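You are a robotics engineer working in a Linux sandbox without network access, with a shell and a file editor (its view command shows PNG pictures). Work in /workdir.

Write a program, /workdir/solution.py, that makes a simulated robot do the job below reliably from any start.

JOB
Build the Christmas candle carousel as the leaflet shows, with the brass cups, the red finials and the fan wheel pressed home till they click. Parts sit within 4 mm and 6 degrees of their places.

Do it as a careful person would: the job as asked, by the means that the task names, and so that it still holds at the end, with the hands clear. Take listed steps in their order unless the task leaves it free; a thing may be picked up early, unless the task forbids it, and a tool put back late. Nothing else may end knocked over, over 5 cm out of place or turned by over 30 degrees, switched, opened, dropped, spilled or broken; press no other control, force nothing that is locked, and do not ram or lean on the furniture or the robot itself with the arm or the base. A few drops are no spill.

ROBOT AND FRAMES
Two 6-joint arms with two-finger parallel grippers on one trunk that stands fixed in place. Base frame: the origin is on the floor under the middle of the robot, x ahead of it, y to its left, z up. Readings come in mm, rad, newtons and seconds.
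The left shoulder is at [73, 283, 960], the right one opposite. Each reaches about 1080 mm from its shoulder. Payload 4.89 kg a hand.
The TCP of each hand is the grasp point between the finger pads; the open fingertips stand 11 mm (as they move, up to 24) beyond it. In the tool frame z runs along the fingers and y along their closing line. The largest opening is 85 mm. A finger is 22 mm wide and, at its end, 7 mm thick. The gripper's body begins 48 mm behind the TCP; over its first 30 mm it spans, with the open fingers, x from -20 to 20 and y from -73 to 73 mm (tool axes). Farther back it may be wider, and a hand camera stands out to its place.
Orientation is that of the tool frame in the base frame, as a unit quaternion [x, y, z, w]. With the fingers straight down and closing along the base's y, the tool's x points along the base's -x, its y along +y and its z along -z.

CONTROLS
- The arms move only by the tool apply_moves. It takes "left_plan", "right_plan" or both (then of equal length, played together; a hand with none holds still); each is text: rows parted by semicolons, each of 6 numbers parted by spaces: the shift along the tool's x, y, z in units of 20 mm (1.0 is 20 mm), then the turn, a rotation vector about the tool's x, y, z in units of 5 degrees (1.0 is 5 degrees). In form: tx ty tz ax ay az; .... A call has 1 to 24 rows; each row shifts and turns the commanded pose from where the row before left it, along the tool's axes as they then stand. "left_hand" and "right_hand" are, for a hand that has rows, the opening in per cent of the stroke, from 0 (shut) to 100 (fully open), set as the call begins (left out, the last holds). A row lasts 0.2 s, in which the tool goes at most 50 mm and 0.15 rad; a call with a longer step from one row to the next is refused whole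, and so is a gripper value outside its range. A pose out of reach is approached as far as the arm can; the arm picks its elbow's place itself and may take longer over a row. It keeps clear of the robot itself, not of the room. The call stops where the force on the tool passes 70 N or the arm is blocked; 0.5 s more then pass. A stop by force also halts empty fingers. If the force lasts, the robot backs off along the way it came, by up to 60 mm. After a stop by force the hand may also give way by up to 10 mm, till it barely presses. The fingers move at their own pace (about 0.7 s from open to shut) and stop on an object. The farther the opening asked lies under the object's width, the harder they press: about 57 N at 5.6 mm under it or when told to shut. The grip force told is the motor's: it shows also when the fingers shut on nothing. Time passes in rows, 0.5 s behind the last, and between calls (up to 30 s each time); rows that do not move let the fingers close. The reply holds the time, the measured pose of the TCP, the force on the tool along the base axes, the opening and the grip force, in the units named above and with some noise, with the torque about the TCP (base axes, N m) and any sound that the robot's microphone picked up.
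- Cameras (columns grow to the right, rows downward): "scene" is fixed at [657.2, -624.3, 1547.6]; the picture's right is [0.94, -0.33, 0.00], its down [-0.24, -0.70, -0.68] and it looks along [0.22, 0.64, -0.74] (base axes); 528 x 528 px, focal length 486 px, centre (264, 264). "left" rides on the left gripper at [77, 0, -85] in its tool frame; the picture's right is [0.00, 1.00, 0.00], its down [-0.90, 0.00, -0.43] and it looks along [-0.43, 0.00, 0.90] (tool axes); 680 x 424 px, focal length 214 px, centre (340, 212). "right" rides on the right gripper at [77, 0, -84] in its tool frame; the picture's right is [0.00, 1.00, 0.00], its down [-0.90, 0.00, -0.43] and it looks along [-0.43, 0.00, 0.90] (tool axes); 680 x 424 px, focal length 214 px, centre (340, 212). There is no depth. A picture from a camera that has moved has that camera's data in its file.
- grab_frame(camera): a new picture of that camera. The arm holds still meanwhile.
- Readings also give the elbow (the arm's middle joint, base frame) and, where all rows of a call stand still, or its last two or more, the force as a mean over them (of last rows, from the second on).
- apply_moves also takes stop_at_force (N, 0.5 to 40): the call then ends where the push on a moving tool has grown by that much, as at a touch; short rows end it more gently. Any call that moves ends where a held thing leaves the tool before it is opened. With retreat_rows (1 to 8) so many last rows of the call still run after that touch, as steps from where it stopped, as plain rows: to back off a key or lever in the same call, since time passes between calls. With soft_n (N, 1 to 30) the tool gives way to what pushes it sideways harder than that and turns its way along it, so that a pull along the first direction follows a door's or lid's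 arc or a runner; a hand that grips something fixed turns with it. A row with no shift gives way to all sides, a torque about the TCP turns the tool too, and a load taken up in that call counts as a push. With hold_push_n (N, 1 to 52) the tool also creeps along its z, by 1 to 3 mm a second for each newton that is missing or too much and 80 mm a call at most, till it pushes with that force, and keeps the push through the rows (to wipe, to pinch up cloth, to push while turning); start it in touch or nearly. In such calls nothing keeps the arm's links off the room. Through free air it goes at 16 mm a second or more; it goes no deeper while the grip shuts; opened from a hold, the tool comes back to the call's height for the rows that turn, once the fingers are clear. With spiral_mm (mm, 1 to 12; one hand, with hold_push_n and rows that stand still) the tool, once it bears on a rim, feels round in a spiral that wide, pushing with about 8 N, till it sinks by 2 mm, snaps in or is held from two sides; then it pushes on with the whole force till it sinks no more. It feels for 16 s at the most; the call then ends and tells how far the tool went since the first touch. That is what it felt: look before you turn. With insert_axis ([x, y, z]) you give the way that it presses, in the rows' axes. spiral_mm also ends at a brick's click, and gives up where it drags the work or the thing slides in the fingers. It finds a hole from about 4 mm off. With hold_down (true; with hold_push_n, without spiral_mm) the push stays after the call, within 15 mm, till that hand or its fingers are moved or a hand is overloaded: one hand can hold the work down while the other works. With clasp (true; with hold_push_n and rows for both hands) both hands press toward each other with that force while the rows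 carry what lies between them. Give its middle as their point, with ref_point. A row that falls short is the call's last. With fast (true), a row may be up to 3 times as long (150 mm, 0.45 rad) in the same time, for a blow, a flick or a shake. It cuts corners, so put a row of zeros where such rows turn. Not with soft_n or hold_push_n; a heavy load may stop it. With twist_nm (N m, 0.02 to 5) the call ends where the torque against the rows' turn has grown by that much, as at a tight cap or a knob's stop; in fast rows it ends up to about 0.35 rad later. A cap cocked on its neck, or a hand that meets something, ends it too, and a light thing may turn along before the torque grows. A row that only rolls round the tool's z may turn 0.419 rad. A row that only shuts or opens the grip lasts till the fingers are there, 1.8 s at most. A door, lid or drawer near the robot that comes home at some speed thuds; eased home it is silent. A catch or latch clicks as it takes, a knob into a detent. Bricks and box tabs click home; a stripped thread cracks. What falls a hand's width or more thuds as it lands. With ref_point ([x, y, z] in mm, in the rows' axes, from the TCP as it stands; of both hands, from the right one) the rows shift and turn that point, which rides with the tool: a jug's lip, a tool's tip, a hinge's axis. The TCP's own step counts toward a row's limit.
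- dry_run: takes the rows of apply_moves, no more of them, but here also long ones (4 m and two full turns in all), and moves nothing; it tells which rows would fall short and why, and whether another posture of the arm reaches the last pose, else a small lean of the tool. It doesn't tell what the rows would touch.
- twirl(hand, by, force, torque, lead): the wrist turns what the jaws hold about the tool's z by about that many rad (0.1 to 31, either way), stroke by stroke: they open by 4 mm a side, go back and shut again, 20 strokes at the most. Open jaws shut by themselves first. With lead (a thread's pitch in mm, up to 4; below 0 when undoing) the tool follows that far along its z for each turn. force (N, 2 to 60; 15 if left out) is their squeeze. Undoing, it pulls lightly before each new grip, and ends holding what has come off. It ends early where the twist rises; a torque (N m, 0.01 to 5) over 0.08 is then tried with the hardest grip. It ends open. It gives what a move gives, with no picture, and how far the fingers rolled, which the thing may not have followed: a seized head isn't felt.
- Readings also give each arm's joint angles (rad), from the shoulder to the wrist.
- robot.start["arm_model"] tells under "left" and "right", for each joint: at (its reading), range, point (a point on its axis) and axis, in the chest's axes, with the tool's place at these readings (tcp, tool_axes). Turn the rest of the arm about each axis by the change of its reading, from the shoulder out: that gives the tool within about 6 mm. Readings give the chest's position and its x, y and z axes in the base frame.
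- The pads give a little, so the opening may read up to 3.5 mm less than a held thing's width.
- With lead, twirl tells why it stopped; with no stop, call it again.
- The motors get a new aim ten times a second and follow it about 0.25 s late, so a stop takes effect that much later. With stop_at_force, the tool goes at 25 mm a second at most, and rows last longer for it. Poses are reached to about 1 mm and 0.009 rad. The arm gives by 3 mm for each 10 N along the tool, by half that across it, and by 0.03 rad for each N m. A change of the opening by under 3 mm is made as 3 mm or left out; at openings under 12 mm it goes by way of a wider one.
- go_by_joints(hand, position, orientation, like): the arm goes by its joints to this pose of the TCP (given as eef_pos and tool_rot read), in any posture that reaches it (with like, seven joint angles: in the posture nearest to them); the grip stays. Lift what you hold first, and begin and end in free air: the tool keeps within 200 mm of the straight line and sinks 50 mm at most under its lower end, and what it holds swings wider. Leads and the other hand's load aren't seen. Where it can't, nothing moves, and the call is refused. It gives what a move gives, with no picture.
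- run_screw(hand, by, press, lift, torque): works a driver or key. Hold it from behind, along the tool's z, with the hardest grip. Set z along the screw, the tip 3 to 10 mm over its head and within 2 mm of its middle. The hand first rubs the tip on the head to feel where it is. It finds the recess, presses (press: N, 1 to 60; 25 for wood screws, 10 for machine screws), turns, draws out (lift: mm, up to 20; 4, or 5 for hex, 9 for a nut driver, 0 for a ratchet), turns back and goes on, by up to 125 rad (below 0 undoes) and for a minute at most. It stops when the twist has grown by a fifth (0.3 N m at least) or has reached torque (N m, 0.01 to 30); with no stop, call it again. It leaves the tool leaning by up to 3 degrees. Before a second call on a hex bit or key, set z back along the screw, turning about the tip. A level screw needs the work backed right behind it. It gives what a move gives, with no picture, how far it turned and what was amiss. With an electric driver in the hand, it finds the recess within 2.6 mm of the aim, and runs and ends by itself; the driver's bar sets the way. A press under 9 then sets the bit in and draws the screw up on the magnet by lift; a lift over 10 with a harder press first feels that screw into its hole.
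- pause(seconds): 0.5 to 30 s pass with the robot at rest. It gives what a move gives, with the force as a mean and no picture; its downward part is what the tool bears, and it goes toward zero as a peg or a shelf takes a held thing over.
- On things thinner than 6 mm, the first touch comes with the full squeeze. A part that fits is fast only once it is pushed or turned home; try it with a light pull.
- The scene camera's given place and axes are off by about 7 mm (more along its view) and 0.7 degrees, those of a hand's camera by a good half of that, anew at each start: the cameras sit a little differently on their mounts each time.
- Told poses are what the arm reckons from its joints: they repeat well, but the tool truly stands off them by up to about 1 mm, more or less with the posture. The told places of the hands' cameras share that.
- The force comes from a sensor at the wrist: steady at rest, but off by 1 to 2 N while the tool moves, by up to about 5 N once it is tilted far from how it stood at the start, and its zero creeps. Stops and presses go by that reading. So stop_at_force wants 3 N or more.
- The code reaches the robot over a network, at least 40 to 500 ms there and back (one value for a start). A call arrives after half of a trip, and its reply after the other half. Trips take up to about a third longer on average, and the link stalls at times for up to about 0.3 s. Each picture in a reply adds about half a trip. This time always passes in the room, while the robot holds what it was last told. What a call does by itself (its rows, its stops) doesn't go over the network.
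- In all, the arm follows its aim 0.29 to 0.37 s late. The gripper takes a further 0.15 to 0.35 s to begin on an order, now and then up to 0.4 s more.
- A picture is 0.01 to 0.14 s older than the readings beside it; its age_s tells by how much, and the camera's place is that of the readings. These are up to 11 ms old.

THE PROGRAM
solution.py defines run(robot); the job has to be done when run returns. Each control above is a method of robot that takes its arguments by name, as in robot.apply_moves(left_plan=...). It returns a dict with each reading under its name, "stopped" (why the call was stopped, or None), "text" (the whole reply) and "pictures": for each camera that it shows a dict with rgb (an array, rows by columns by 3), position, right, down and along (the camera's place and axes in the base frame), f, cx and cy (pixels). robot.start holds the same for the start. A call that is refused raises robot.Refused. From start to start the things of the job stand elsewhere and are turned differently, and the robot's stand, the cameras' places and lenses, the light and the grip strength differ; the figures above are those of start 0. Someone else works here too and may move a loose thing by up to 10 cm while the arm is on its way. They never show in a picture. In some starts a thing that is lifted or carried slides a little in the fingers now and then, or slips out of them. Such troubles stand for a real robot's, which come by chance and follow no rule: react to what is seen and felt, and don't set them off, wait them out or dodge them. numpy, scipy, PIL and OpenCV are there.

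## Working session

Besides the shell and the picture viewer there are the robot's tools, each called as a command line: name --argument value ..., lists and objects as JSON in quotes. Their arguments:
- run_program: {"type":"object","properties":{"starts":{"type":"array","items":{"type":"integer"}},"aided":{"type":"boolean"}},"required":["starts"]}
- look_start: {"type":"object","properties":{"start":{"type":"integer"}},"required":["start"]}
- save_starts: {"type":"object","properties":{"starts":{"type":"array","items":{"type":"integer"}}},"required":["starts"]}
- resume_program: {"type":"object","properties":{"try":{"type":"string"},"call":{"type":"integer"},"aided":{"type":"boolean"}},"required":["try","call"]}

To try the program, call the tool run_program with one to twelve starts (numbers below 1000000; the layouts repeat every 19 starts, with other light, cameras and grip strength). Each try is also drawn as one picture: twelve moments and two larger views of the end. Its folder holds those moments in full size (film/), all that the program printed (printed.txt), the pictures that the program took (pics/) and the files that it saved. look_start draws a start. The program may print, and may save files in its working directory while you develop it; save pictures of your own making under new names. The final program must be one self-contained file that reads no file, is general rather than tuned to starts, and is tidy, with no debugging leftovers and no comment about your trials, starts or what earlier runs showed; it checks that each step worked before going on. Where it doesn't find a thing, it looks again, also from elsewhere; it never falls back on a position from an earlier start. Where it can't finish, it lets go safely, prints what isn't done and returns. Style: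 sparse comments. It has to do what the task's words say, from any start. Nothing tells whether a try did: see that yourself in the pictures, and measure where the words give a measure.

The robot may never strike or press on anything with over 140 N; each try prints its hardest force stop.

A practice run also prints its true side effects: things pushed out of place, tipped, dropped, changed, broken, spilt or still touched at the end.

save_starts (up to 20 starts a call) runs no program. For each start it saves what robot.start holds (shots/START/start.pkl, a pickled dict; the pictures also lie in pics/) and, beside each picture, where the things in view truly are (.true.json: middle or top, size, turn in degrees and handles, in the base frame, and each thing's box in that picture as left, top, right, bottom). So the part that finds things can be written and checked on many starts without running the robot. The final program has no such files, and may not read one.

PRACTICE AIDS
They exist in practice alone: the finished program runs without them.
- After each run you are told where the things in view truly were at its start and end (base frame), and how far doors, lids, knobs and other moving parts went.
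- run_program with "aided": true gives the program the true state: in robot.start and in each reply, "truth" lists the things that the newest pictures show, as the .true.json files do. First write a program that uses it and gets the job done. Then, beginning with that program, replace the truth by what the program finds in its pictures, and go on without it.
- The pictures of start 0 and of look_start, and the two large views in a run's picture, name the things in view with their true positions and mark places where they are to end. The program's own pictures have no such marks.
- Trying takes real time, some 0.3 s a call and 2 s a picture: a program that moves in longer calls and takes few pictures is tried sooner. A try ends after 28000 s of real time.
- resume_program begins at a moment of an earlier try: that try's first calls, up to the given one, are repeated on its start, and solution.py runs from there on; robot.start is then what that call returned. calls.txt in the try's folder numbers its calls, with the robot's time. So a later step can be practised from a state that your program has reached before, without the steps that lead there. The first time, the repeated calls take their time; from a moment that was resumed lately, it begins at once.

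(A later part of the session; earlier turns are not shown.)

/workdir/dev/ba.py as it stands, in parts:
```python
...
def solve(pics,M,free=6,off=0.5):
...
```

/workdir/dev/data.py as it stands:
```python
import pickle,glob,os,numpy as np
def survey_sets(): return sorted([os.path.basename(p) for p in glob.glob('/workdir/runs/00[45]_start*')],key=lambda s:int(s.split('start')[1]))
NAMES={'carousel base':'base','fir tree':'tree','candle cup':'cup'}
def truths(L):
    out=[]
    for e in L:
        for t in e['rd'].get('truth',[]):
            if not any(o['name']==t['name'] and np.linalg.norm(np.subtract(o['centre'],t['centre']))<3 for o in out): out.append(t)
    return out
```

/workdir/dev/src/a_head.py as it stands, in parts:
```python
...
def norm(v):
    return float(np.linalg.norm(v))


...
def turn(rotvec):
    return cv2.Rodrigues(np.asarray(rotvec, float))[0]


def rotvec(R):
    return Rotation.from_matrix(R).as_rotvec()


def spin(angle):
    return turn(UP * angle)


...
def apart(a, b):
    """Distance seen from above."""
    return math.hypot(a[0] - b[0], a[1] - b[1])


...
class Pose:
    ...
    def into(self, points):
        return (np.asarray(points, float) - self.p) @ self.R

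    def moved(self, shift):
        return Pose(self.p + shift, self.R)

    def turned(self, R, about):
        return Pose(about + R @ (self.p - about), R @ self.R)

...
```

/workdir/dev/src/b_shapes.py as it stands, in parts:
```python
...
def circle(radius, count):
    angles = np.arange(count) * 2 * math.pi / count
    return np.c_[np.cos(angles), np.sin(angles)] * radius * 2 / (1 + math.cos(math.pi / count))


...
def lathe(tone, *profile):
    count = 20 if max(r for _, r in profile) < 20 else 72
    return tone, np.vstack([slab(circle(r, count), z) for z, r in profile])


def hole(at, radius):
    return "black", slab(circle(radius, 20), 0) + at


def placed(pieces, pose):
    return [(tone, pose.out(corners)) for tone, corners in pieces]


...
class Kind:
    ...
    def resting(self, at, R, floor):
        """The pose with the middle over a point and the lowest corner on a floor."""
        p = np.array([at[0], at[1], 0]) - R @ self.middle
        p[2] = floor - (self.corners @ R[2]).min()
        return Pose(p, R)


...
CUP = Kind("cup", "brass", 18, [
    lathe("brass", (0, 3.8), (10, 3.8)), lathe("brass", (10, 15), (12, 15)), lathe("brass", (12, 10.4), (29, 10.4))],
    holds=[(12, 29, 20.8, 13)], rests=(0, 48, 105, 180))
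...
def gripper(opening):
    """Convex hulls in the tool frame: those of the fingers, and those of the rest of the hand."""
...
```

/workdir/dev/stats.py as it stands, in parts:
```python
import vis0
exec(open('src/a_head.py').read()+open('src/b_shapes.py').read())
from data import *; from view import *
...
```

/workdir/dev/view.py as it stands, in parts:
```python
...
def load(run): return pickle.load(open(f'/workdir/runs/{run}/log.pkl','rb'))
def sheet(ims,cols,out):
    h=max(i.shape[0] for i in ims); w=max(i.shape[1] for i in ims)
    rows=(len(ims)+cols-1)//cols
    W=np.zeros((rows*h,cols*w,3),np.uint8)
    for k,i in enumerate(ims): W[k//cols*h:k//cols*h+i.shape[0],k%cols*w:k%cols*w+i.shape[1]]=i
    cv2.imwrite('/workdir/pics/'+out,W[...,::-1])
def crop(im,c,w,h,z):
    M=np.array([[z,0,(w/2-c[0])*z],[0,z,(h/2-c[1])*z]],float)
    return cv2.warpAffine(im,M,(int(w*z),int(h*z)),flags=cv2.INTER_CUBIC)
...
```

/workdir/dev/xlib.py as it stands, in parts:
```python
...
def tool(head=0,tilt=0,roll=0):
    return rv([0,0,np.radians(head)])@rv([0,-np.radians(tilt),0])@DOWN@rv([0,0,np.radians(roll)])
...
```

```bash
cd /workdir/dev; cat > src/c_vision.py <<'E'
# ---------------------------------------------------------------- pictures

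# Straight edges of the open gripper in the tool frame; the background lies left of each.
GRIPPER_EDGES = np.array([
    [9.91, -48.04, 9.05, 9.9, -42.94, 9.04], [7.46, -42.64, 11.17, -4.06, -42.56, 11.17],
    [-10.93, -42.61, 5.23, -10.93, -42.6, -23.09], [16.54, -31.38, -46.44, 16.55, -25.14, -53.75],
    [16.91, -33.25, -62.47, 16.91, -39.59, -55.02], [11.81, -71.34, -60.19, 11.81, -73.56, -42.7],
    [-11.99, -61.97, -40.69, -11.99, -60.66, -50.69], [6.86, -66.62, -32.82, 6.85, -62.51, -31.33],
    [9.72, -14.56, -47.92, 9.72, -9.07, -47.93], [9.73, -6.8, -48.23, 9.73, -1.6, -49.63],
    [6.83, -55.93, -21.21, 6.83, -55.85, -4.4]]).reshape(-1, 2, 3)
MOUNT = Pose([77, 0, -84], turn(-25.5 * DEG * LEFT) @ spin(90 * DEG))


def sample(image, uv):
    uv = np.float32(uv).reshape(len(uv), -1, 2)
    return cv2.remap(image, uv[..., 0], uv[..., 1], cv2.INTER_LINEAR, borderMode=cv2.BORDER_REPLICATE)


def ramp(x, low, high):
    return np.clip((x - low) / (high - low), 0, 1)


def peak(rows, where):
    """The fractional index of each row's greatest value, which is looked for in where."""
    k, i = np.arange(len(rows)), where[:, 1:-1].argmax(1) + 1
    a, b, c = rows[k, i - 1], rows[k, i], rows[k, i + 1]
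    return i + np.clip((a - c) / np.minimum(2 * (a - 2 * b + c), -1e-9), -1, 1), b


class Camera:
    """A hand's camera. Its true seat on the hand is worked out from how it sees the open fingers."""

    def __init__(self, picture):
        self.f, self.centre = picture["f"], np.array([picture["cx"], picture["cy"]]) - 0.5
        self.size = np.array(picture["rgb"].shape[1::-1])
        self.seat, self.table_colour = MOUNT, None

    def pixels(self, points):
        return points[..., :2] / np.maximum(points[..., 2:], 8) * self.f + self.centre

    def calibrate(self, images):
        grey = np.median([cv2.cvtColor(image, cv2.COLOR_RGB2GRAY) for image in images], 0).astype(np.float32)
        along = np.repeat(GRIPPER_EDGES[:, 1] - GRIPPER_EDGES[:, 0], 9, 0)
        points = np.linspace(GRIPPER_EDGES[:, 0], GRIPPER_EDGES[:, 1], 9, axis=1).reshape(-1, 3)
        points, along = np.r_[points, points * [1, -1, 1]], np.r_[along, along * [-1, 1, -1]]

        def seat(x):
            return MOUNT * Pose(x[:3], turn(x[3:6] * DEG))

        def seen(x):
            uv = self.pixels(seat(x).into(points))
            t = self.pixels(seat(x).into(points + 0.01 * along)) - uv
            t /= np.linalg.norm(t, axis=1)[:, None]
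            return uv, t[:, ::-1] * [1, -1], t

        def contrast(x):
            uv, n, _ = seen(x)
            return (sample(soft, uv + 3 * n) - sample(soft, uv - 3 * n)).sum()

        soft = cv2.GaussianBlur(np.log(grey + 20), (0, 0), 2)
        grid = np.arange(-10.5, 11, 1.5)
        x = max((np.r_[p, 0, 0, 0, 0] for p in itertools.product(grid, grid, 2 * grid)), key=contrast)
        for reach in (6, 4, 2, 2):
            uv, n, t = seen(x)
            steps = np.arange(-reach - 2, reach + 2.01, 0.25)
            rows = sum(sample(grey, (uv + k * t)[:, None] + n[:, None] * steps[:, None]) for k in (-1, 0, 1))
            slope = ndimage.gaussian_filter1d(rows / 3, 3, axis=1, order=1)[:, 8:-8]
            index, strength = peak(slope, slope)
            edges = uv + n * (index / 4 - reach)[:, None]
            good = (strength > 1.5) & (uv > 3).all(1) & (uv < self.size - 4).all(1)
            x = least_squares(lambda x: np.r_[(((seen(x)[0] - edges) * n).sum(1) + x[6]) * good, 0.5 * x[3:6]], x,
                              loss="cauchy", f_scale=1.5 if reach > 4 else 0.4).x
        self.seat = seat(x)


class View:
    """A picture, the pose it was taken from, and how much each pixel looks like each material."""

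    def __init__(self, rgb, camera, tool, opening):
        self.camera, self.tool, self.pose = camera, tool, tool * camera.seat
        self.rgb = rgb.astype(np.float32)
        self.blind = self.shadow([tool.out(hull) for hull in sum(gripper(opening), [])[:7]])
        self.blind[[0, -1]] = self.blind[:, [0, -1]] = 1
        logs = np.log(cv2.GaussianBlur(self.rgb, (0, 0), 0.6) + 4)
        colour = np.dstack([logs[..., 0] - logs[..., 1], logs[..., 2] - logs[..., 1], logs[..., 1]])
        a, b, light = cv2.split(colour - self.table_colour(colour))
        yellow, warm = -b - 1.3 * a, ramp(a, 0.09, 0.16) * ramp(-b, 0.0, 0.08)
        red = ramp(a, 0.53, 0.75) * ramp(-yellow, 0.1, 0.4) * ramp(a + light, -1.6, -1.1)
        brass = ramp(yellow, 0.08, 0.35) * ramp(a, -0.02, 0.1)
        brown = ramp(a + b - 0.15 * light, 0.08, 0.18)
        self.tones = {
            "red": red, "brass": brass, "green": ramp(-a, 0.08, 0.28) * ramp(light, -2.6, -2.0),
            "wood": warm * (1 - brown) * (1 - brass), "dark": warm * brown * (1 - red) * (1 - brass),
            "white": ramp(a + b, 0.04, 0.09) * ramp(-a, -0.18, -0.13) * ramp(light, -0.6, -0.3),
            "table": ramp(-np.hypot(a, b), -0.09, -0.04) * ramp(light, -1.3, -0.9),
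            "black": 1.2 * np.maximum(0.3 - light, 0)}

    def table_colour(self, colour):
        spots = np.array(list(itertools.product(range(700, 1060, 15), range(-600, 700, 15), [TABLE])))
        spots = spots[self.sees(spots)]
        known = self.camera.table_colour
        if len(spots) < 30:
            return known
        seen = sample(colour, self.project(spots))[:, 0]
        middle = np.median(seen, 0) if known is None else known
        for _ in range(3):
            alike = seen[np.hypot(*(seen - middle)[:, :2].T) < 0.05]
            if len(alike) >= 15:
                middle = np.percentile(alike, [50, 50, 60], axis=0).diagonal()
        self.camera.table_colour = np.float32(middle)
        return self.camera.table_colour

    def project(self, points):
        return self.camera.pixels(self.pose.into(points))

    def shadow(self, hulls):
        mask = np.zeros(self.rgb.shape[:2], np.uint8)
        for hull in hulls:
            cv2.fillConvexPoly(mask, cv2.convexHull(np.int32(self.project(hull) * 16)), 1, shift=4)
        return mask

    def sees(self, points):
        return (sample(self.blind, self.project(points))[:, 0] == 0) & (self.pose.into(points)[:, 2] > 30)

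    def share(self, tone, points):
        """How much the points that are in sight look like a material."""
        points = points[self.sees(points)]
        return float(sample(self.tones[tone], self.project(points)).mean()) if len(points) else math.nan

    def layer(self, image, origin, cell, shape, height):
        """The picture laid on a level grid; grid rows run along x."""
        lens = np.array([[self.camera.f, 0, self.camera.centre[0]], [0, self.camera.f, self.camera.centre[1]], [0, 0, 1]])
        H = self.pose.R.T @ np.c_[cell * LEFT, cell * AHEAD, [*origin, height] - self.pose.p]
        laid = cv2.warpPerspective(image, lens @ H, shape[::-1], flags=cv2.INTER_LINEAR | cv2.WARP_INVERSE_MAP)
        laid[H[2, 0] * np.arange(shape[1]) + H[2, 1] * np.arange(shape[0])[:, None] + H[2, 2] < 30] = 0
        return laid

    def outline(self, hulls):
        """Points on the visible outline of a union of hulls, and the outline's normals in the picture."""
        points, normals, mask = [], [], np.zeros_like(self.blind)
        for hull in hulls:
            inside = self.pose.into(hull)
            if inside[:, 2].min() < 20:
                continue
            uv = self.camera.pixels(inside)
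            ring = cv2.convexHull(np.float32(uv), returnPoints=False)[:, 0]
            cv2.fillConvexPoly(mask, np.int32(uv[ring] * 16), 1, shift=4)
            sides = uv[np.roll(ring, -1)] - uv[ring]
            lengths = np.hypot(*sides.T) + 1e-9
            ends = np.cumsum(lengths)
            at = np.linspace(0, ends[-1], int(np.clip(ends[-1] / 2.5, 10, 110)), endpoint=False)
            k = np.searchsorted(ends, at)
            share = (1 - (ends[k] - at) / lengths[k])[:, None]
            points.append(hull[ring[k]] * (1 - share) + hull[np.roll(ring, -1)[k]] * share)
            normals.append(sides[k, ::-1] * [1, -1] / lengths[k, None])
        if not points:
            return np.zeros((0, 3)), np.zeros((0, 2))
        points, normals = np.vstack(points), np.vstack(normals)
        uv = self.project(points)[:, None]
        keep = sample(mask, uv + 2 * normals[:, None])[:, 0] == 0
        keep &= ~sample(self.blind, uv + normals[:, None] * np.array([[-3], [0], [3.5]])).any(1)
        return points[keep], normals[keep]

    def edges(self, tone, points, normals, reach):
        """How far along each normal, in pixels, the material really ends, and how clearly."""
        uv = self.project(points)
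        pixels = np.clip(reach * self.camera.f / np.linalg.norm(points.mean(0) - self.pose.p), 2.5, 25)
        steps = np.arange(-int(2 * pixels) - 3, int(2 * pixels) + 4) / 2
        rows = sample(self.tones[tone], uv[:, None] + normals[:, None] * steps[:, None])
        fall = rows[:, :-6] - rows[:, 6:]
        index, clarity = peak(fall, np.minimum(fall, 1.5) * (1 - 0.5 * (steps[3:-3] / pixels) ** 2))
        offsets = steps[3] + index / 2
        if reach < 3:
            steps = offsets[:, None] + np.arange(-5, 6) / 2
            rows = sample(self.rgb, uv[:, None] + normals[:, None] * steps[..., None])
            change = ((rows[:, 2:] - rows[:, :-2]) * (rows[:, -1:] - rows[:, :1])).sum(2)
            offsets += (peak(change, change)[0] - 4) / 2
        return offsets, ramp(clarity, 0.15, 0.5)


def fit(pieces, pose, views, slack, reaches=(5, 3, 2, 2), axes=np.eye(3), pivot=None, focus=None):
    """Moves a shape till its outline lies on the edges in the views. Gives the pose and a score of 0 to 1.

    slack: how far it is likely to be off along the axes (mm) and about them (degrees).
    """
    prior, stiffness = pose, 1 / (np.maximum(slack, 1e-3) * np.repeat([1, DEG], 3)) ** 2
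    pivot = np.mean([corners.mean(0) for _, corners in pieces], 0) if pivot is None else pivot
    groups = {tone: [corners for other, corners in pieces if other == tone] for tone, _ in pieces}
    score = 0.0
    for reach in reaches:
        centre, rows = pose.out(pivot), []
        for number, view in enumerate(views):
            for tone, hulls in groups.items():
                points, normals = view.outline([pose.out(hull) for hull in hulls])
                if len(points):
                    offsets, clarity = view.edges(tone, points, normals, reach)
                    inside = view.pose.into(points)
                    scale = view.camera.f / inside[:, 2:]
                    pull = np.c_[normals, -(normals * inside[:, :2] / inside[:, 2:]).sum(1)] * scale @ view.pose.R.T
                    near = 1.0 if focus is None else 0.1 + np.exp(-((points - focus) ** 2).sum(1) / 2 / 35 ** 2)
                    rows.append(np.c_[pull @ axes, np.cross(points - centre, pull) @ axes, offsets, clarity,
                                      clarity * near, scale, np.full(len(points), number)])
        if not rows:
            return pose, 0.0
        rows = np.vstack(rows)
        J, (offsets, clarity, weights, scale, numbers) = rows[:, :6], rows[:, 6:].T
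        numbers = numbers.astype(int)
        weights = weights * np.minimum(1, 60 / (np.bincount(numbers, weights) + 1e-6))[numbers]
        gone = np.r_[(centre - prior.out(pivot)) @ axes, rotvec(pose.R @ prior.R.T) @ axes]
        step = np.zeros(6)
        for spread in np.array([1, 0.5, 0.25, 0.25])[:, None] * reach * scale + 0.3:
            w = weights / (1 + ((offsets - J @ step) / spread) ** 2)
            step = np.linalg.solve(J.T * w @ J + np.diag(stiffness), J.T @ (w * offsets) - stiffness * gone)
        pose = pose.turned(turn(axes @ step[3:]), centre).moved(axes @ step[:3])
        hits = clarity * np.exp(-((offsets - J @ step) / (0.7 + 0.5 * scale)) ** 2 / 2)
        shares = np.sort(np.bincount(numbers, hits) / (np.bincount(numbers) + 6))
        score = float(shares[len(shares) // 3:].mean())
    return pose, score


def best_turn(kind, pieces, pose, views):
    """The pose turned about its own axis till holes, blades and the like are where they are seen."""
    marks = [(tone, corners.mean(0)) for tone, corners in pieces if apart(corners.mean(0), (0, 0)) > 20]
    angles = np.arange(0, kind.period, 1.5 * DEG)
    turns, likeness = pose.R @ np.array([spin(a) for a in angles]), np.zeros(len(angles))
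    for tone, mark in marks:
        points = turns @ mark + pose.p
        for view in views:
            shown = view.sees(points)
            if shown.any():
                seen = np.minimum(sample(view.tones[tone], view.project(points))[:, 0], 2.5)
                likeness += shown * (seen - np.median(seen[shown]))
    return Pose(pose.p, turns[ndimage.gaussian_filter1d(likeness, 1, mode="wrap").argmax()])


def best_views(views, point, count):
    shown = [view for view in views if view.sees(point + 12 * np.r_[np.eye(3), -np.eye(3)]).sum() > 3]
    return sorted(shown, key=lambda view: norm(view.pose.p - point))[:count]


class Survey:
    """What several views agree on: where each material is, and from that where the parts are."""
    ORIGIN, CELL, SHAPE = np.array([500.0, -800.0]), 3.0, (240, 560)

    def __init__(self, views):
        self.views, self.layers = views, {}

    def layer(self, tone, height):
        height = 5 * round(height / 5)
        if (tone, height) not in self.layers:
            total = np.zeros(self.SHAPE + (3,), np.float32)
            for view in self.views:
                image = np.dstack([view.tones[tone], view.tones["table"], np.ones_like(view.tones[tone])])
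                laid = view.layer(image * (1 - view.blind[..., None]), self.ORIGIN, self.CELL, self.SHAPE, height)
                x, y = (np.indices(self.SHAPE) * self.CELL).T.T + (self.ORIGIN - view.pose.p[:2])[:, None, None]
                total += laid * (1 / (1 + (x * x + y * y) / 350 ** 2) ** 2)[..., None]
            against = 0 if tone == "table" else total[..., 1]
            self.layers[tone, height] = np.maximum(total[..., 0] - against, 0) / (total[..., 2] + 0.03)
        return self.layers[tone, height]

    def points(self, cells, height=TABLE):
        return np.c_[self.ORIGIN + self.CELL * np.reshape(cells, (-1, 2)), np.full(np.size(cells) // 2, height)]

    def table(self):
        """The cells that are seen to be bare table, and all cells of the table."""
        bare = cv2.morphologyEx(np.uint8(self.layer("table", TABLE) > 0.55), cv2.MORPH_OPEN, np.ones((3, 3)))
        labels = ndimage.label(cv2.morphologyEx(bare, cv2.MORPH_CLOSE, np.ones((9, 9))))[0]
        bare &= labels == np.bincount(labels[bare > 0]).argmax()
        whole = cv2.fillConvexPoly(np.zeros_like(bare), cv2.convexHull(cv2.findNonZero(bare)), 1)
        return bare > 0, whole > 0

    def racks(self, area):
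        wood = cv2.morphologyEx(np.uint8(self.layer("wood", TABLE + 20) > 0.5) & area, cv2.MORPH_CLOSE, np.ones((3, 3)))
        wood = np.uint8(ndimage.binary_fill_holes(wood))
        labels, count = ndimage.label(cv2.morphologyEx(wood, cv2.MORPH_OPEN, disc(7)))
        outlines = []
        for label in range(1, count + 1):
            middle, sides, angle = cv2.minAreaRect(np.float32(np.argwhere(labels == label)))
            outlines.append(self.points(cv2.boxPoints((middle, (sides[0] + 1, sides[1] + 1), angle)))[:, :2])
        return outlines

    def guesses(self, kind, area):
        """For each spot that looks like a cross-section of the kind, the likeliest poses."""
        tries = []
        for tilt, floor in itertools.product(kind.rests, (TABLE, TABLE + 20) if kind.radius < 50 else (TABLE,)):
            headings = range(0, 360, 30) if tilt % 180 else range(0, 180, 15) if kind.flat else [0]
            for heading in headings:
                pose = kind.resting((0, 0), spin(heading * DEG) @ turn(AHEAD * tilt * DEG), floor)
                height = pose.out(kind.middle)[2] + (10 if kind is CANDLE and not tilt else 0)
                section = pose.out(kind.skin)
                section = section[(abs(section[:, 2] - height) < 6) & (kind is not FAN or np.hypot(*section[:, :2].T) < 17)]
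                cells = np.int32(np.round(section[:, ::-1][:, 1:] / self.CELL))
                size = abs(cells).max() + 4
                shape = cv2.fillConvexPoly(np.zeros((2 * size + 1,) * 2, np.float32), cv2.convexHull(cells + size), 1)
                rim = cv2.dilate(shape, disc(3)) - cv2.dilate(shape, disc(1))
                match = cv2.filter2D(self.layer(kind.tone, height) * area, -1, shape / shape.sum() - rim / rim.sum())
                tries.append((pose, match))
        best = np.max([match for _, match in tries], 0)
        size = int(max(kind.radius * (kind is not FAN), 15) / self.CELL)
        cells = np.argwhere((best == ndimage.maximum_filter(best, 2 * size + 1)) & (best > 0.2))
        for cell in sorted(cells, key=lambda cell: -best[tuple(cell)])[:STOCK[kind] + (2 if kind.radius > 50 else 5)]:
            low, poses = np.maximum(cell - size, 0), []
            for pose, match in tries:
                window = match[low[0]:cell[0] + size + 1, low[1]:cell[1] + size + 1]
                at = low + np.unravel_index(window.argmax(), window.shape)
                poses.append((window.max(), pose.moved(self.points(at, 0)[0])))
            poses.sort(key=lambda entry: -entry[0])
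            tilts = [round(pose.tilt, 2) for _, pose in poses]
            yield [pose for k, (match, pose) in enumerate(poses) if match > 0.12 and tilts[:k].count(tilts[k]) < 4]

    def find(self, kind, area):
        """Gives (score, pose) for everything that may be a part of this kind."""
        found = []
        for poses in self.guesses(kind, area):
            views = best_views(self.views, poses[0].out(kind.middle), 6)
            if kind.period and not kind.flat:
                poses = [best_turn(kind, kind.pieces, pose, views) for pose in poses]
            rough = [fit(kind.pieces, pose, views[:4], (8, 8, 6, 6, 6, 10), (9, 5)) for pose in poses]
            fine = []
            for pose, score in sorted(rough, key=lambda entry: -entry[1])[:3]:
                if kind.period and not kind.flat:
                    pose = best_turn(kind, kind.pieces, pose, views)
                if score > 0.15:
                    fine.append(fit(kind.pieces, pose, views, (8, 8, 8, 12, 12, 12), (6, 4, 2, 2))[::-1])
            found += sorted(fine, key=lambda entry: -entry[0])[:1]
        return found


def disc(radius):
    return cv2.getStructuringElement(cv2.MORPH_ELLIPSE, (2 * radius + 1,) * 2)


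E
cat > dv.py <<'E'
import time,sys,pickle,os,glob
for f in sorted(glob.glob('/workdir/dev/src/[a-e]_*.py')): exec(compile(open(f).read(),f,'exec'))
from data import *; from view import *
np.set_printoptions(precision=1,suppress=True,linewidth=170)
KINDS={k.name:k for k in STOCK}
def told(p):
    u,_,vt=np.linalg.svd(np.c_[p['right'],p['down'],p['along']]); return Pose(p['position'],u@vt)
def views_of(L,sel=lambda e:True):
    V=[]
    for h in HANDS:
        E=[e for e in L if e['cam']==h]
        cam=Camera(E[0]['pic']); cam.calibrate([e['pic']['rgb'] for e in E if e['last'][h+'_width']>84])
        off=np.median([(told(e['pic'])*MOUNT.inv()).p-e['last'][h+'_eef_pos'] for e in E],0)
        for e in E:
            if sel(e): v=View(e['pic']['rgb'],cam,(told(e['pic'])*MOUNT.inv()).moved(-off),e['last'][h+'_width']); v.e=e; V.append(v)
    return V
def draw(view,things,z=1,col=(255,0,255)):
    im=cv2.resize(np.uint8(view.rgb),None,fx=z,fy=z,interpolation=cv2.INTER_CUBIC)
    for pieces in things:
        for tone in {t for t,_ in pieces}:
            P,n=view.outline([c for t,c in pieces if t==tone])
            for u in view.project(P) if len(P) else []: cv2.circle(im,tuple(np.int32(np.round((u+.5)*z-.5))),0 if z<3 else 1,col,-1)
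    return im
E
cat > t5.py <<'E'
from dv import *
L=load(sys.argv[1]); t=time.time(); V=views_of(L,lambda e:e['tag'] in('v0','v1','v2','v3','v6','v8')); print('views',time.time()-t); T=truths(L)
S=Survey(V); bare,area=S.table(); print('racks',[np.round(r.mean(0)) for r in S.racks(area)]); F=[]
for k in STOCK:
    t=time.time(); f=S.find(k,area); print(k.name,'%.1fs'%(time.time()-t))
    for s,p in sorted(f,key=lambda x:-x[0]):
        c=p.out([0,0,k.height/2]); o=[o for o in T if NAMES.get(o['name'],o['name'])==k.name and apart(o['centre'],c)<15]
        print('   %.2f'%s,c,'tilt %.0f yaw %.0f'%(p.tilt/DEG,p.yaw/DEG),*(['err',c-o[0]['centre'],o[0]['tilt'],o[0]['yaw']] if o else []))
        if s>.4: F.append(placed(k.pieces,p))
lay=np.dstack([S.layer('wood',760),S.layer('table',740),S.layer('white',765)])
sheet([draw(V[2],F),draw(V[8],F),np.uint8(lay*255),np.uint8(np.dstack([area*100,bare*200,bare*0]))],2,'a.png')
E
python3 t5.py 004_start19
```

```text
views 0.7809591293334961
racks [array([824., 325.]), array([ 828., -200.]), array([ 992., -137.]), array([1084.,  301.]), array([1128., -131.])]
base 0.1s
   0.70 [953.7  54.1 748.3] tilt 0 yaw 88 err [ 0.7 -0.9 -1.7] 0 -92.0
turntable 0.9s
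   0.71 [ 989.2 -273.3  829.6] tilt 1 yaw 83 err [ 1.2 -0.3 -1.4] 0 143.0
tree 1.2s
   0.59 [892.3 176.4 750.7] tilt 101 yaw 32 err [ 1.3 -0.6 -0.3] 101 -114.0
   0.55 [780.6 523.  771.7] tilt 1 yaw -3 err [ 0.6 -0.  -0.3] 0 -134.0
   0.55 [828.7 483.  771.7] tilt 1 yaw 17 err [ 0.7 -0.  -0.3] 0 91.0
cup 1.3s
   0.60 [ 796.4 -378.9  751.9] tilt 168 yaw 32
   0.59 [736.5 -77.3 755.1] tilt 9 yaw 46 err [ 0.5 -1.3  1.1] 0 -135.0
   0.48 [ 907.4 -381.4  753.2] tilt 41 yaw -104
   0.44 [728.3  73.9 753.2] tilt 173 yaw -3
   0.28 [720.8 422.  769.7] tilt 165 yaw -4
   0.21 [902.7 133.6 747.5] tilt 57 yaw -177
   0.17 [899.9 -33.9 759.6] tilt 159 yaw 2
pillar 0.8s
   0.62 [860.5 380.8 820.5] tilt 0 yaw -7 err [ 0.5 -0.2 -0.5] 0 -97.0
   0.51 [853.2 321.2 820.4] tilt 1 yaw -10 err [ 0.2 -0.8 -0.6] 0 -97.0
   0.36 [ 993.9 -274.4  840.9] tilt 4 yaw 12
cross bar 0.3s
   0.91 [796.8  95.  746. ] tilt 0 yaw 96 err [ 0.8 -0.  -1. ] 0 -84.0
   0.55 [820.7 798.5 753.5] tilt 23 yaw -180
   0.22 [1051.6   22.8  749.5] tilt 13 yaw 42
finial 0.7s
   0.72 [ 738.7 -192.4  748.9] tilt 90 yaw 128 err [ 0.7 -0.4 -1.1] 90 38.0
   0.57 [721.3 204.9 753.5] tilt 7 yaw 9 err [-2.7  3.9  3.5] 90 -47.0
   0.44 [ 864.6 -168.2  761.6] tilt 83 yaw -71
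   0.39 [ 860.6 -107.2  774.6] tilt 5 yaw 12
   0.38 [ 865.2 -232.8  762.8] tilt 99 yaw -95
   0.36 [ 857.7 -293.5  789.9] tilt 14 yaw 0
   0.35 [1095.4  356.7  764.9] tilt 12 yaw 2
candle 0.7s
   0.60 [ 860.1 -169.3  776.8] tilt 4 yaw -8 err [ 1.1 -0.3 -1.2] 0 -90.0
   0.57 [ 859.9 -107.2  776.3] tilt 1 yaw -4 err [ 0.9 -0.2 -1.7] 0 -90.0
   0.56 [ 859.6 -231.6  776. ] tilt 1 yaw 21 err [ 0.6 -0.6 -2. ] 0 -90.0
   0.54 [ 859.6 -293.6  775.4] tilt 0 yaw 14 err [ 0.6 -0.6 -2.6] 0 -90.0
   0.31 [ 721.7 -202.3  752.8] tilt 97 yaw 122
   0.30 [710.5 213.8 755.2] tilt 103 yaw 48
   0.23 [1129.4  351.6  743.4] tilt 93 yaw 91
   0.23 [1106.   358.6  764.9] tilt 99 yaw -84
fan wheel 0.4s
   0.63 [1097.5  350.8  756.1] tilt 1 yaw 84
star 1.1s
   0.58 [727.1 421.1 770.2] tilt 2 yaw 95 err [ 0.1 -0.9  0.2] 0 -84.0
   0.32 [727.1  76.5 762.1] tilt 7 yaw 89
   0.31 [ 794.7 -374.4  762.4] tilt 13 yaw 169
   0.25 [ 900.9 -380.9  764.6] tilt 10 yaw 135
   0.24 [733.4 -81.1 770.6] tilt 18 yaw 80
```

View /workdir/pics/a.png

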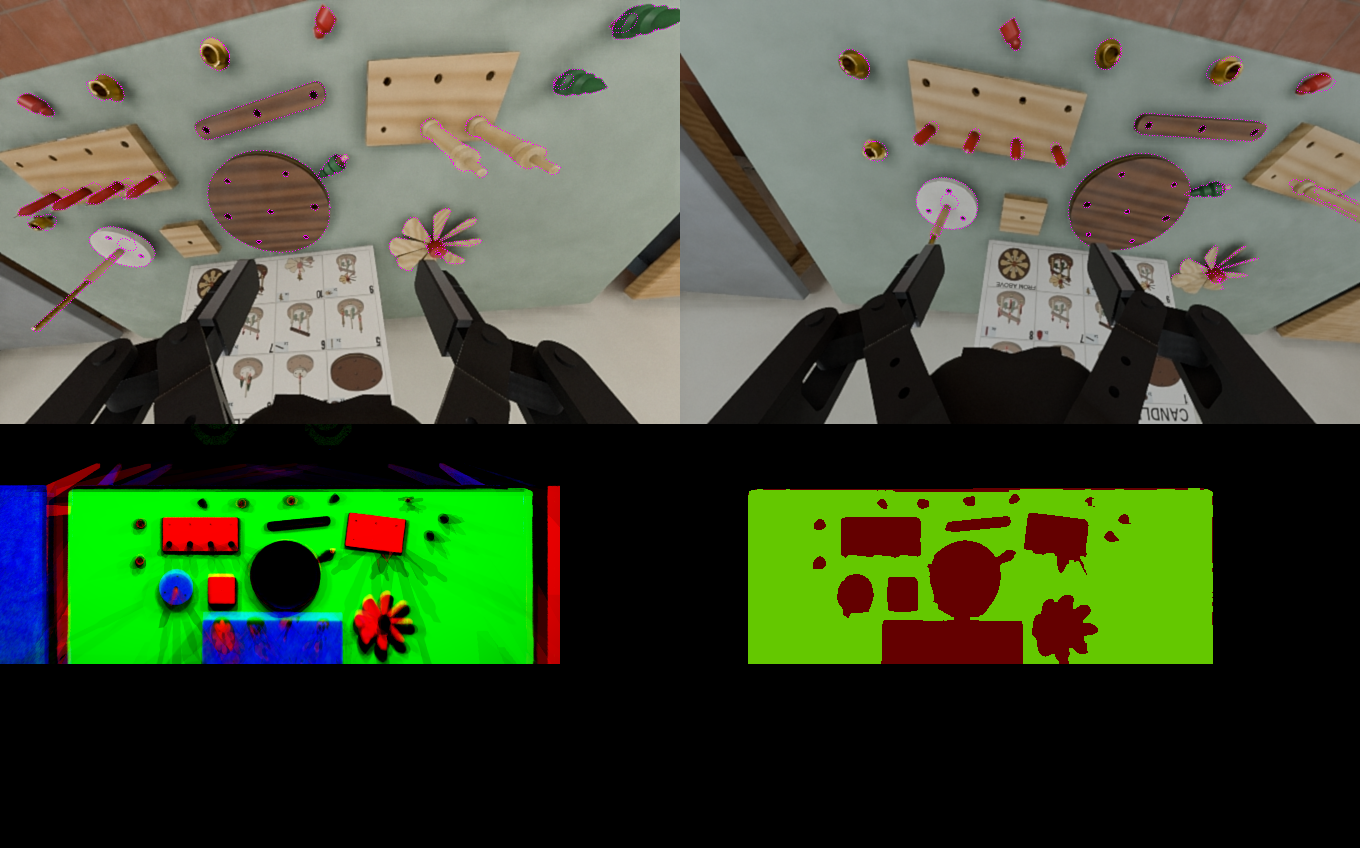

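```bash
cd /workdir/dev; cat > t6.py <<'E'
from dv import *
L=load('004_start19'); V=views_of(L,lambda e:e['tag'] in('v0','v1','v2','v3','v6','v8'))
ims=[]
for k,at,R in ((CUP,(796.5,-379),np.eye(3)),(CUP,(728.5,74),np.eye(3)),(FINIAL,(724,201),spin(43*DEG)@turn(AHEAD*90*DEG)),(FINIAL,(724,201),spin(-47*DEG)@turn(AHEAD*90*DEG)),(TREE,(780,523),np.eye(3))):
    p=k.resting(at,R,740); vs=best_views(V,p.out(k.middle),6); p,s=fit(k.pieces,p,vs,(8,8,8,12,12,12),(6,4,2,2)); print(k.name,p.p,p.tilt/DEG,s)
    for v in vs[:5]:
        u=v.project(p.out(k.middle)); z=5; im=draw(v,[placed(k.pieces,p)],z); a=crop(im,u*z,44*z,44*z,1); b=crop(np.uint8(255*v.tones[k.tone]),u,44,44,1.6); a[:70,:70]=b[...,None]; ims.append(a)
sheet(ims,5,'a.png')
E
python3 t6.py
```

```text
cup [ 795.3 -377.5  741.1] 7.714003977217723 0.6031782538891504
cup [728.4  70.6 740.3] 12.770639523716856 0.43609912930045813
finial [715.1 211.2 749.8] 93.14104099770637 0.6975320953852006
finial [727.9 208.8 747.4] 89.90599105393851 0.3826760097548546
tree [780.8 523.8 739.2] 1.369274196071446 0.5548849424427096
```

View /workdir/pics/a.png

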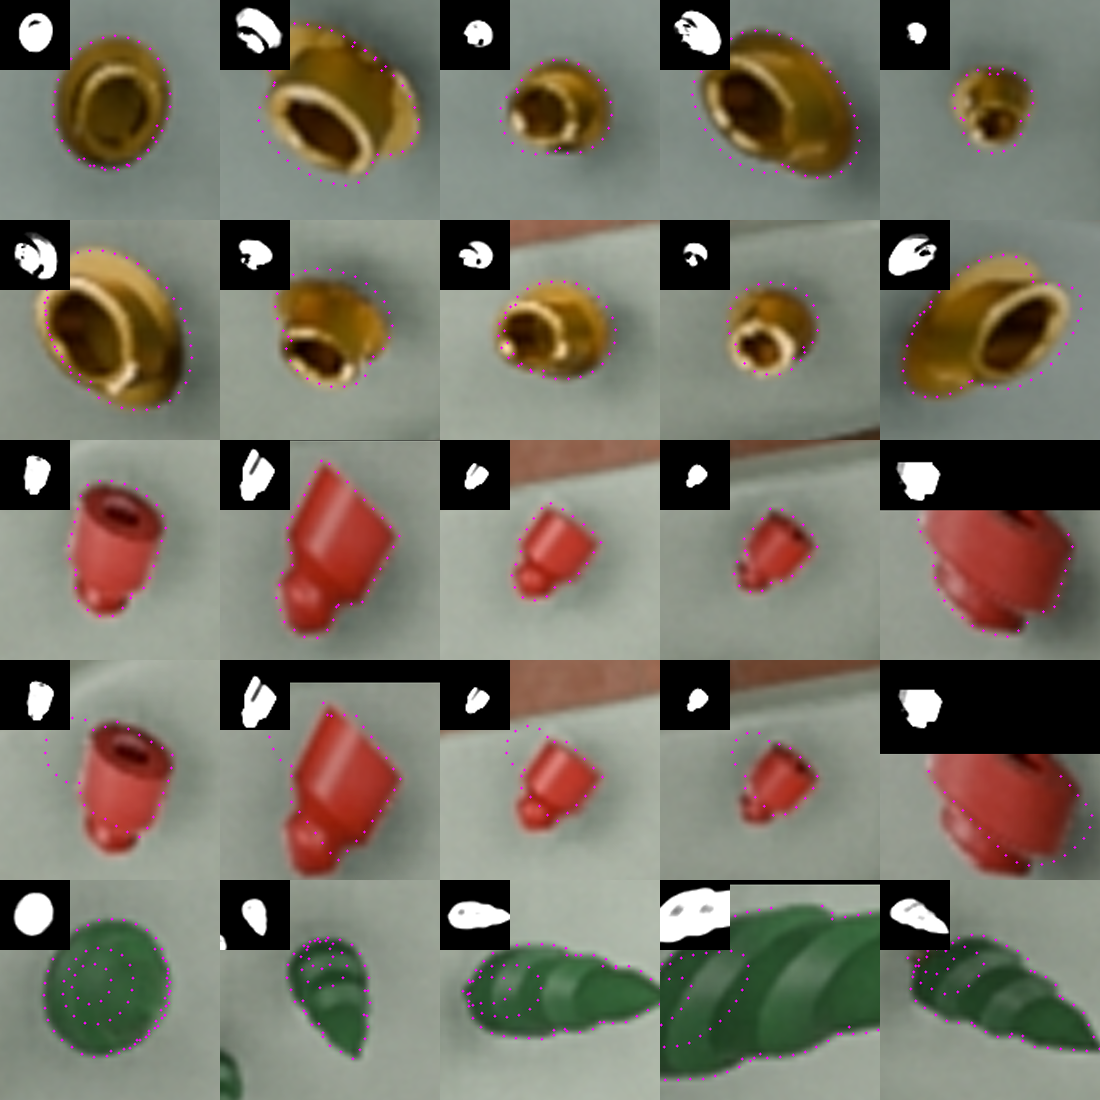

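```bash
cd /workdir/dev; python3 - <<'E'
s=open('src/c_vision.py').read()
a=s.index("    def outline(self, hulls):"); b=s.index("def fit(pieces")
s=s[:a]+'''    def outlines(self, pieces, pose):
        """For each material of a shape: points on its visible outline, and the outline's normals in the picture."""
        eye = pose.into(self.pose.p)[2]
        painted, codes, found = np.zeros_like(self.blind), {}, {}
        for tone, corners in sorted(pieces, key=lambda piece: -abs(piece[1][:, 2].mean() - eye)):
            hull = pose.out(corners)
            inside = self.pose.into(hull)
            if inside[:, 2].min() < 20:
                continue
            uv = self.camera.pixels(inside)
            ring = cv2.convexHull(np.float32(uv), returnPoints=False)[:, 0]
            after = np.roll(ring, -1)
            cv2.fillConvexPoly(painted, np.int32(uv[ring] * 16), codes.setdefault(tone, len(codes) + 1), shift=4)
            sides = uv[after] - uv[ring]
            lengths = np.hypot(*sides.T) + 1e-9
            ends = np.cumsum(lengths)
            at = np.linspace(0, ends[-1], int(min(max(ends[-1] / 2.5, 10), 150)), endpoint=False)
            k = np.searchsorted(ends, at)
            short = ((ends[k] - at) / lengths[k])[:, None]
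            found.setdefault(tone, []).append(
                np.c_[hull[ring[k]] * short + hull[after[k]] * (1 - short), sides[k, ::-1] * [1, -1] / lengths[k, None]])
        for tone, rows in found.items():
            points, normals = np.hsplit(np.vstack(rows), [3])
            across = self.project(points)[:, None] + normals[:, None] * np.array([[-1], [2], [-3], [3.5]])
            inner, outer = sample(painted, np.round(across[:, :2])).T == codes[tone]
            keep = inner & ~outer & ~sample(self.blind, across).any(1)
            if keep.any():
                yield tone, points[keep], normals[keep]

    def edges(self, tone, points, normals, reach):
        """How far along each normal, in pixels, the material really ends, and how clearly."""
        uv = self.project(points)
        scale = self.camera.f / max(self.pose.into(points)[:, 2].mean(), 60)
        pixels = min(max(reach * scale, 2.5), 25)
        steps = np.arange(-int(2 * pixels) - 3, int(2 * pixels) + 4) / 2
        line = uv[:, None] + normals[:, None] * steps[:, None]
        rows = sample(self.tones[tone], line)
        fall = np.minimum(rows[:, :-6] - rows[:, 6:], 1.5)
        if tone == "brass":
            # Glints look like other materials, so where the table begins counts for more.
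            table, deeper = sample(self.tones["table"], line), line - 4 * scale * normals[:, None]
            near = np.maximum(rows, sample(self.tones[tone], deeper))
            fall = np.maximum(0.6 * fall, (table[:, 6:] - table[:, :-6]) * near[:, :-6])
        index, clarity = peak(fall, fall * (1 - 0.5 * (steps[3:-3] / pixels) ** 2))
        offsets = steps[3] + index / 2
        if reach < 3:
            steps = offsets[:, None] + np.arange(-6, 5) / 2
            rows = sample(self.rgb, uv[:, None] + normals[:, None] * steps[..., None])
            change = ((rows[:, 2:] - rows[:, :-2]) * (rows[:, -1:] - rows[:, :1])).sum(2)
            offsets += (peak(change, change)[0] - 5) / 2
        return offsets, ramp(clarity, 0.15, 0.45)


'''+s[b:]
s=s.replace('''    groups = {tone: [corners for other, corners in pieces if other == tone] for tone, _ in pieces}
''','')
a=s.index("            for tone, hulls in groups.items():"); b=s.index("        if not rows:\n            return pose, 0.0")
s=s[:a]+'''            for tone, points, normals in view.outlines(pieces, pose):
                offsets, clarity = view.edges(tone, points, normals, reach)
                inside = view.pose.into(points)
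                scale = view.camera.f / inside[:, 2:]
                pull = np.c_[normals, -(normals * inside[:, :2] / inside[:, 2:]).sum(1)] * scale @ view.pose.R.T
                near = 1.0 if focus is None else 0.04 + np.exp(-((points - focus) ** 2).sum(1) / 2 / 25 ** 2)
                rows.append(np.c_[pull @ axes, np.cross(points - centre, pull) @ axes, offsets, clarity,
                                  clarity * near, scale, np.full(len(points), number)])
'''+s[b:]
s=s.replace("tilts[:k].count(tilts[k]) < 4]","tilts[:k].count(tilts[k]) < 8]")
open('src/c_vision.py','w').write(s)
s=open('src/b_shapes.py').read()
s=s.replace('''lathe("brass", (12, 10.4), (29, 10.4))],''','''lathe("brass", (12, 10.4), (29, 10.4)),
    hole(29 * UP, 7.4)],''')
open('src/b_shapes.py','w').write(s)
s=open('dv.py').read()
a=s.index("    for pieces in things:"); b=s.index("    return im")
s=s[:a]+'''    for pieces,pose in things:
        for tone,P,n in view.outlines(pieces,pose):
            for u in view.project(P): cv2.circle(im,tuple(np.int32(np.round((u+.5)*z-.5))),0 if z<3 else 1,col,-1)
'''+s[b:]
open('dv.py','w').write(s)
E
sed -i 's/placed(k.pieces,p)/(k.pieces,p)/' t5.py t6.py; python3 t5.py 004_start19 | awk '$1>0.3 || !/^  /' ; python3 t6.py
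```

```text
views 0.7511904239654541
racks [array([824., 325.]), array([ 828., -200.]), array([ 992., -137.]), array([1084.,  301.]), array([1128., -131.])]
base 0.1s
   0.67 [953.7  54.1 748.3] tilt 0 yaw 88 err [ 0.7 -0.9 -1.7] 0 -92.0
turntable 1.1s
   0.84 [ 989.1 -273.2  829.6] tilt 1 yaw -158 err [ 1.1 -0.2 -1.4] 0 143.0
tree 1.2s
   0.83 [780.6 523.1 771.6] tilt 2 yaw 8 err [ 0.6  0.1 -0.4] 0 -134.0
   0.83 [828.6 483.  771.7] tilt 1 yaw 14 err [ 0.6 -0.  -0.3] 0 91.0
   0.67 [892.1 176.6 750.8] tilt 101 yaw 33 err [ 1.1 -0.4 -0.2] 101 -114.0
cup 1.6s
   0.69 [ 796.6 -378.1  754.4] tilt 3 yaw -2
   0.65 [736.5 -76.7 753.9] tilt 3 yaw -10 err [ 0.5 -0.7 -0.1] 0 -135.0
   0.61 [ 906.3 -381.4  754. ] tilt 2 yaw -3
   0.60 [728.7  72.7 753.6] tilt 3 yaw 6
pillar 0.7s
   0.61 [860.5 380.9 820.5] tilt 0 yaw -6 err [ 0.5 -0.1 -0.5] 0 -97.0
   0.50 [853.2 321.2 820.2] tilt 1 yaw -13 err [ 0.2 -0.8 -0.8] 0 -97.0
   0.37 [ 993.9 -274.5  841.2] tilt 4 yaw 17
cross bar 0.4s
   0.91 [796.7  95.  746. ] tilt 0 yaw 96 err [ 0.7 -0.  -1. ] 0 -84.0
   0.56 [823.7 805.2 747.6] tilt 22 yaw 178
finial 0.7s
   0.72 [ 738.8 -192.5  748.8] tilt 90 yaw 128 err [ 0.8 -0.5 -1.2] 90 38.0
   0.69 [724.2 201.3 749. ] tilt 93 yaw 42 err [ 0.2  0.3 -1. ] 90 -47.0
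   0.44 [ 864.5 -168.2  761.2] tilt 80 yaw -71
   0.37 [ 865.  -232.8  762.7] tilt 99 yaw -97
   0.37 [ 857.3 -293.4  790.6] tilt 16 yaw 2
   0.37 [ 862.5 -103.8  765.4] tilt 114 yaw -40
   0.36 [1091.   356.   764.6] tilt 111 yaw -94
candle 0.8s
   0.59 [ 860.1 -169.3  776.8] tilt 4 yaw -6 err [ 1.1 -0.3 -1.2] 0 -90.0
   0.57 [ 859.8 -107.3  776.2] tilt 1 yaw 20 err [ 0.8 -0.3 -1.8] 0 -90.0
   0.56 [ 859.4 -231.6  776. ] tilt 1 yaw 11 err [ 0.4 -0.6 -2. ] 0 -90.0
   0.54 [ 859.6 -293.5  775.4] tilt 1 yaw -1 err [ 0.6 -0.5 -2.6] 0 -90.0
   0.31 [710.5 214.5 754. ] tilt 100 yaw 46
fan wheel 0.3s
   0.68 [1097.6  350.8  756. ] tilt 1 yaw 84
star 1.1s
   0.64 [727.2 421.2 769.9] tilt 2 yaw 96 err [ 0.2 -0.8 -0.1] 0 -84.0
cup [ 797.2 -378.7  739.9] 3.352643588102721 0.6678569974960529
cup [728.8  72.1 739. ] 2.4293587249035187 0.5920731133513017
finial [715.1 211.2 749.8] 93.22898811119497 0.685615740548737
finial [728.  209.1 747.6] 91.46595271744694 0.3831648669851112
tree [780.8 523.8 739.1] 1.4822162695729348 0.8278500792494243
```

```bash
cd /workdir/dev; cat > t7.py <<'E'
from dv import *
from scipy.spatial import cKDTree
out={}
for run in survey_sets()[int(sys.argv[1])::2]:
    L=load(run); V=views_of(L,lambda e:e['tag'] in('v0','v1','v2','v3','v6','v8')); T=truths(L)
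    S=Survey(V); bare,area=S.table(); C=[(s,k,p) for k in STOCK for s,p in S.find(k,area)]; acc=[]; rej=[]
    for s,k,p in sorted(C,key=lambda c:-c[0]):
        P=p.out(k.sparse)
        if s<.3 or any((t.query(P,distance_upper_bound=5)[0]<5).mean()>.35 for _,_,_,t in acc): continue
        if sum(a[1] is k for a in acc)>=STOCK[k]: rej.append('%s %.2f %s'%(k.name[:4],s,np.round(p.p))); continue
        acc.append((s,k,p,cKDTree(p.out(k.skin))))
    msg=[]
    for k in STOCK:
        A=[a for a in acc if a[1] is k]
        if len(A)<STOCK[k]: msg.append('MISSING '+k.name)
        for s,_,p,_ in A:
            c=p.out([0,0,k.height/2]); O=[o for o in T if NAMES.get(o['name'],o['name'])==k.name]; o=[o for o in O if apart(o['centre'],c)<15]
            bad=(len(O)==STOCK[k] and not o) or (o and (norm(c-o[0]['centre'])>3.5 or abs(p.tilt/DEG-o[0]['tilt'])>6)) or s<.5 or (not o and p.tilt>.12)
            if bad: msg.append('%s %.2f %s t%.0f %s'%(k.name[:4],s,np.round(c),p.tilt/DEG,(np.round(c-o[0]['centre']),o[0]['tilt']) if o else ''))
    out[run]=dict(parts=[(k.name,p.p,p.R) for s,k,p,_ in acc],bare=bare,area=area,racks=S.racks(area))
    fan=[a[2].p for a in acc if a[1] is FAN]
    print(int(run[-2:])%19,'fan',np.round(fan[0][:2]) if fan else None,'edge',S.points(np.argwhere(area))[:,0].min(),'|',' ; '.join(msg),'| rej',rej,flush=True)
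pickle.dump(out,open('worlds%s.pkl'%sys.argv[1],'wb'))
E
python3 t7.py 0 > o0.txt & python3 t7.py 1 > o1.txt; wait; sort -n o0.txt o1.txt | sed 's/array//g'
```

```text
0 fan [1098.  351.] edge 692.0 | pill 0.50 [853. 321. 820.] t1 (([ 0., -1., -1.]), 0) | rej ['cros 0.56 [824. 803. 741.]']
1 fan [1019.  291.] edge 647.0 | cup 0.64 [ 719. -254.  753.] t44  ; cup 0.58 [ 679. -334.  752.] t169 (([ 2., -0., -2.]), 0) ; pill 0.31 [968. 336. 757.] t110  ; fini 0.72 [849. 492. 749.] t98 (([ 1., -0., -1.]), 90) ; cand 0.56 [ 814. -284.  791.] t1 (([ 1.,  0., 13.]), 0) | rej []
2 fan [944. 380.] edge 599.0 | cup 0.66 [ 788. -409.  754.] t155  ; cup 0.63 [ 832. -315.  751.] t162  ; MISSING pillar ; cand 0.55 [ 760. -282.  774.] t2 (([ 1., -1., -4.]), 0) ; cand 0.55 [ 760. -343.  774.] t2 (([ 1.,  0., -4.]), 0) | rej []
3 fan [944. 372.] edge 647.0 | cup 0.69 [ 693. -274.  751.] t166  ; MISSING pillar ; pill 0.49 [799. 364. 821.] t0 (([1., 0., 0.]), 0) ; fini 0.64 [979. 214. 750.] t104 (([ 1., -1., -0.]), 90) | rej []
4 fan [920. 333.] edge 599.0 | cup 0.68 [ 790. -419.  754.] t154  ; pill 0.45 [703. 328. 821.] t0 (([0., 0., 0.]), 0) ; fini 0.69 [689. 507. 748.] t101 (([ 1.,  2., -2.]), 90) | rej []
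5 fan [951. 398.] edge 647.0 | cup 0.67 [ 805. -325.  752.] t159 (([ 1.,  0., -2.]), 0) ; pill 0.45 [774. 461. 822.] t6 (([5., 2., 1.]), 0) | rej ['cros 0.66 [746. 842. 745.]', 'pill 0.31 [700. 545. 753.]']
6 fan [972. 288.] edge 647.0 | cup 0.62 [ 714. -132.  754.] t102  ; pill 0.45 [796. 243. 820.] t1 (([ 2.,  1., -1.]), 0) ; pill 0.42 [796. 303. 821.] t4 (([4., 1., 0.]), 0) | rej []
7 fan [898. 395.] edge 599.0 | MISSING pillar ; fini 0.69 [749.   5. 750.] t78 (([0., 1., 0.]), 90) | rej ['cros 0.68 [701. 841. 745.]', 'cros 0.35 [914. 835. 745.]']
8 fan [993. 268.] edge 599.0 | pill 0.44 [748. 325. 822.] t6 (([5., 0., 1.]), 0) ; pill 0.30 [936. 313. 755.] t106  | rej []
9 fan [914. 312.] edge 602.0 | pill 0.30 [674. 324. 751.] t93  | rej []
10 fan [1082.  303.] edge 695.0 | pill 0.47 [844. 265. 820.] t0 (([ 1.,  0., -1.]), 0) ; pill 0.44 [843. 325. 820.] t0 (([ 0.,  0., -1.]), 0) | rej []
11 fan [962. 384.] edge 647.0 | cup 0.67 [ 687. -231.  750.] t176  ; cup 0.65 [ 715. -371.  751.] t172  ; pill 0.44 [813. 367. 821.] t1 (([ 2., -0., -0.]), 0) | rej []
12 fan [975. 335.] edge 647.0 | pill 0.47 [795. 366. 821.] t1 (([2., 1., 0.]), 0) ; fini 0.64 [ 691. -238.  750.] t80 (([0., 0., 0.]), 90) ; fini 0.62 [771. 171. 748.] t96 (([ 2.,  1., -2.]), 90) ; star 0.45 [718. 547. 771.] t2 (([2., 1., 1.]), 0) | rej ['cros 0.60 [803. 798. 749.]']
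13 fan [964. 307.] edge 647.0 | pill 0.40 [795. 314. 821.] t2 (([ 2., -1., -0.]), 0) ; fini 0.67 [769. 147. 750.] t82 (([-0.,  0.,  0.]), 90) | rej []
14 fan [978. 305.] edge 602.0 | cup 0.44 [ 691. -405.  754.] t102  ; pill 0.33 [756. 300. 821.] t5 (([ 6.,  0., -0.]), 0) | rej []
15 fan [1033.  332.] edge 647.0 | cup 0.64 [ 686. -123.  754.] t6 (([-0.,  1.,  0.]), 0) ; cand 0.55 [ 808. -292.  791.] t1 (([-1.,  1., 13.]), 0) ; cand 0.55 [ 808. -108.  792.] t3 (([-1., -1., 14.]), 0) | rej ['cros 0.51 [740. 796. 749.]']
16 fan [969. 400.] edge 647.0 | cup 0.69 [ 815. -377.  754.] t156  ; pill 0.48 [796. 416. 821.] t4 (([ 3.,  1., -0.]), 0) ; fini 0.66 [ 945. -164.  750.] t78 (([ 1., -0.,  0.]), 90) ; fini 0.64 [847. 613. 749.] t78 (([ 1., -0., -1.]), 90) | rej ['cros 0.75 [769. 847. 740.]', 'cand 0.35 [847. 611. 745.]']
17 fan [1028.  287.] edge 647.0 | cup 0.62 [ 722. -216.  751.] t164 (([-1.,  0., -1.]), 48) ; pill 0.49 [794. 325. 820.] t1 (([ 1.,  0., -1.]), 0) ; pill 0.48 [794. 265. 820.] t1 (([ 1.,  0., -1.]), 0) ; fini 0.70 [707. 116. 748.] t99 (([ 0., -0., -2.]), 90) ; cand 0.58 [ 819. -270.  790.] t1 (([ 0., -1., 12.]), 0) | rej []
18 fan [961. 219.] edge 647.0 | pill 0.47 [766. 336. 820.] t5 (([ 4., -0., -1.]), 0) ; pill 0.40 [766. 274. 819.] t5 (([ 5., -2., -2.]), 0) ; cand 0.52 [ 809. -267.  791.] t3 (([-0.,  2., 13.]), 0) ; cand 0.51 [ 810. -330.  775.] t1 (([ 1.,  1., -3.]), 0) | rej []
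```

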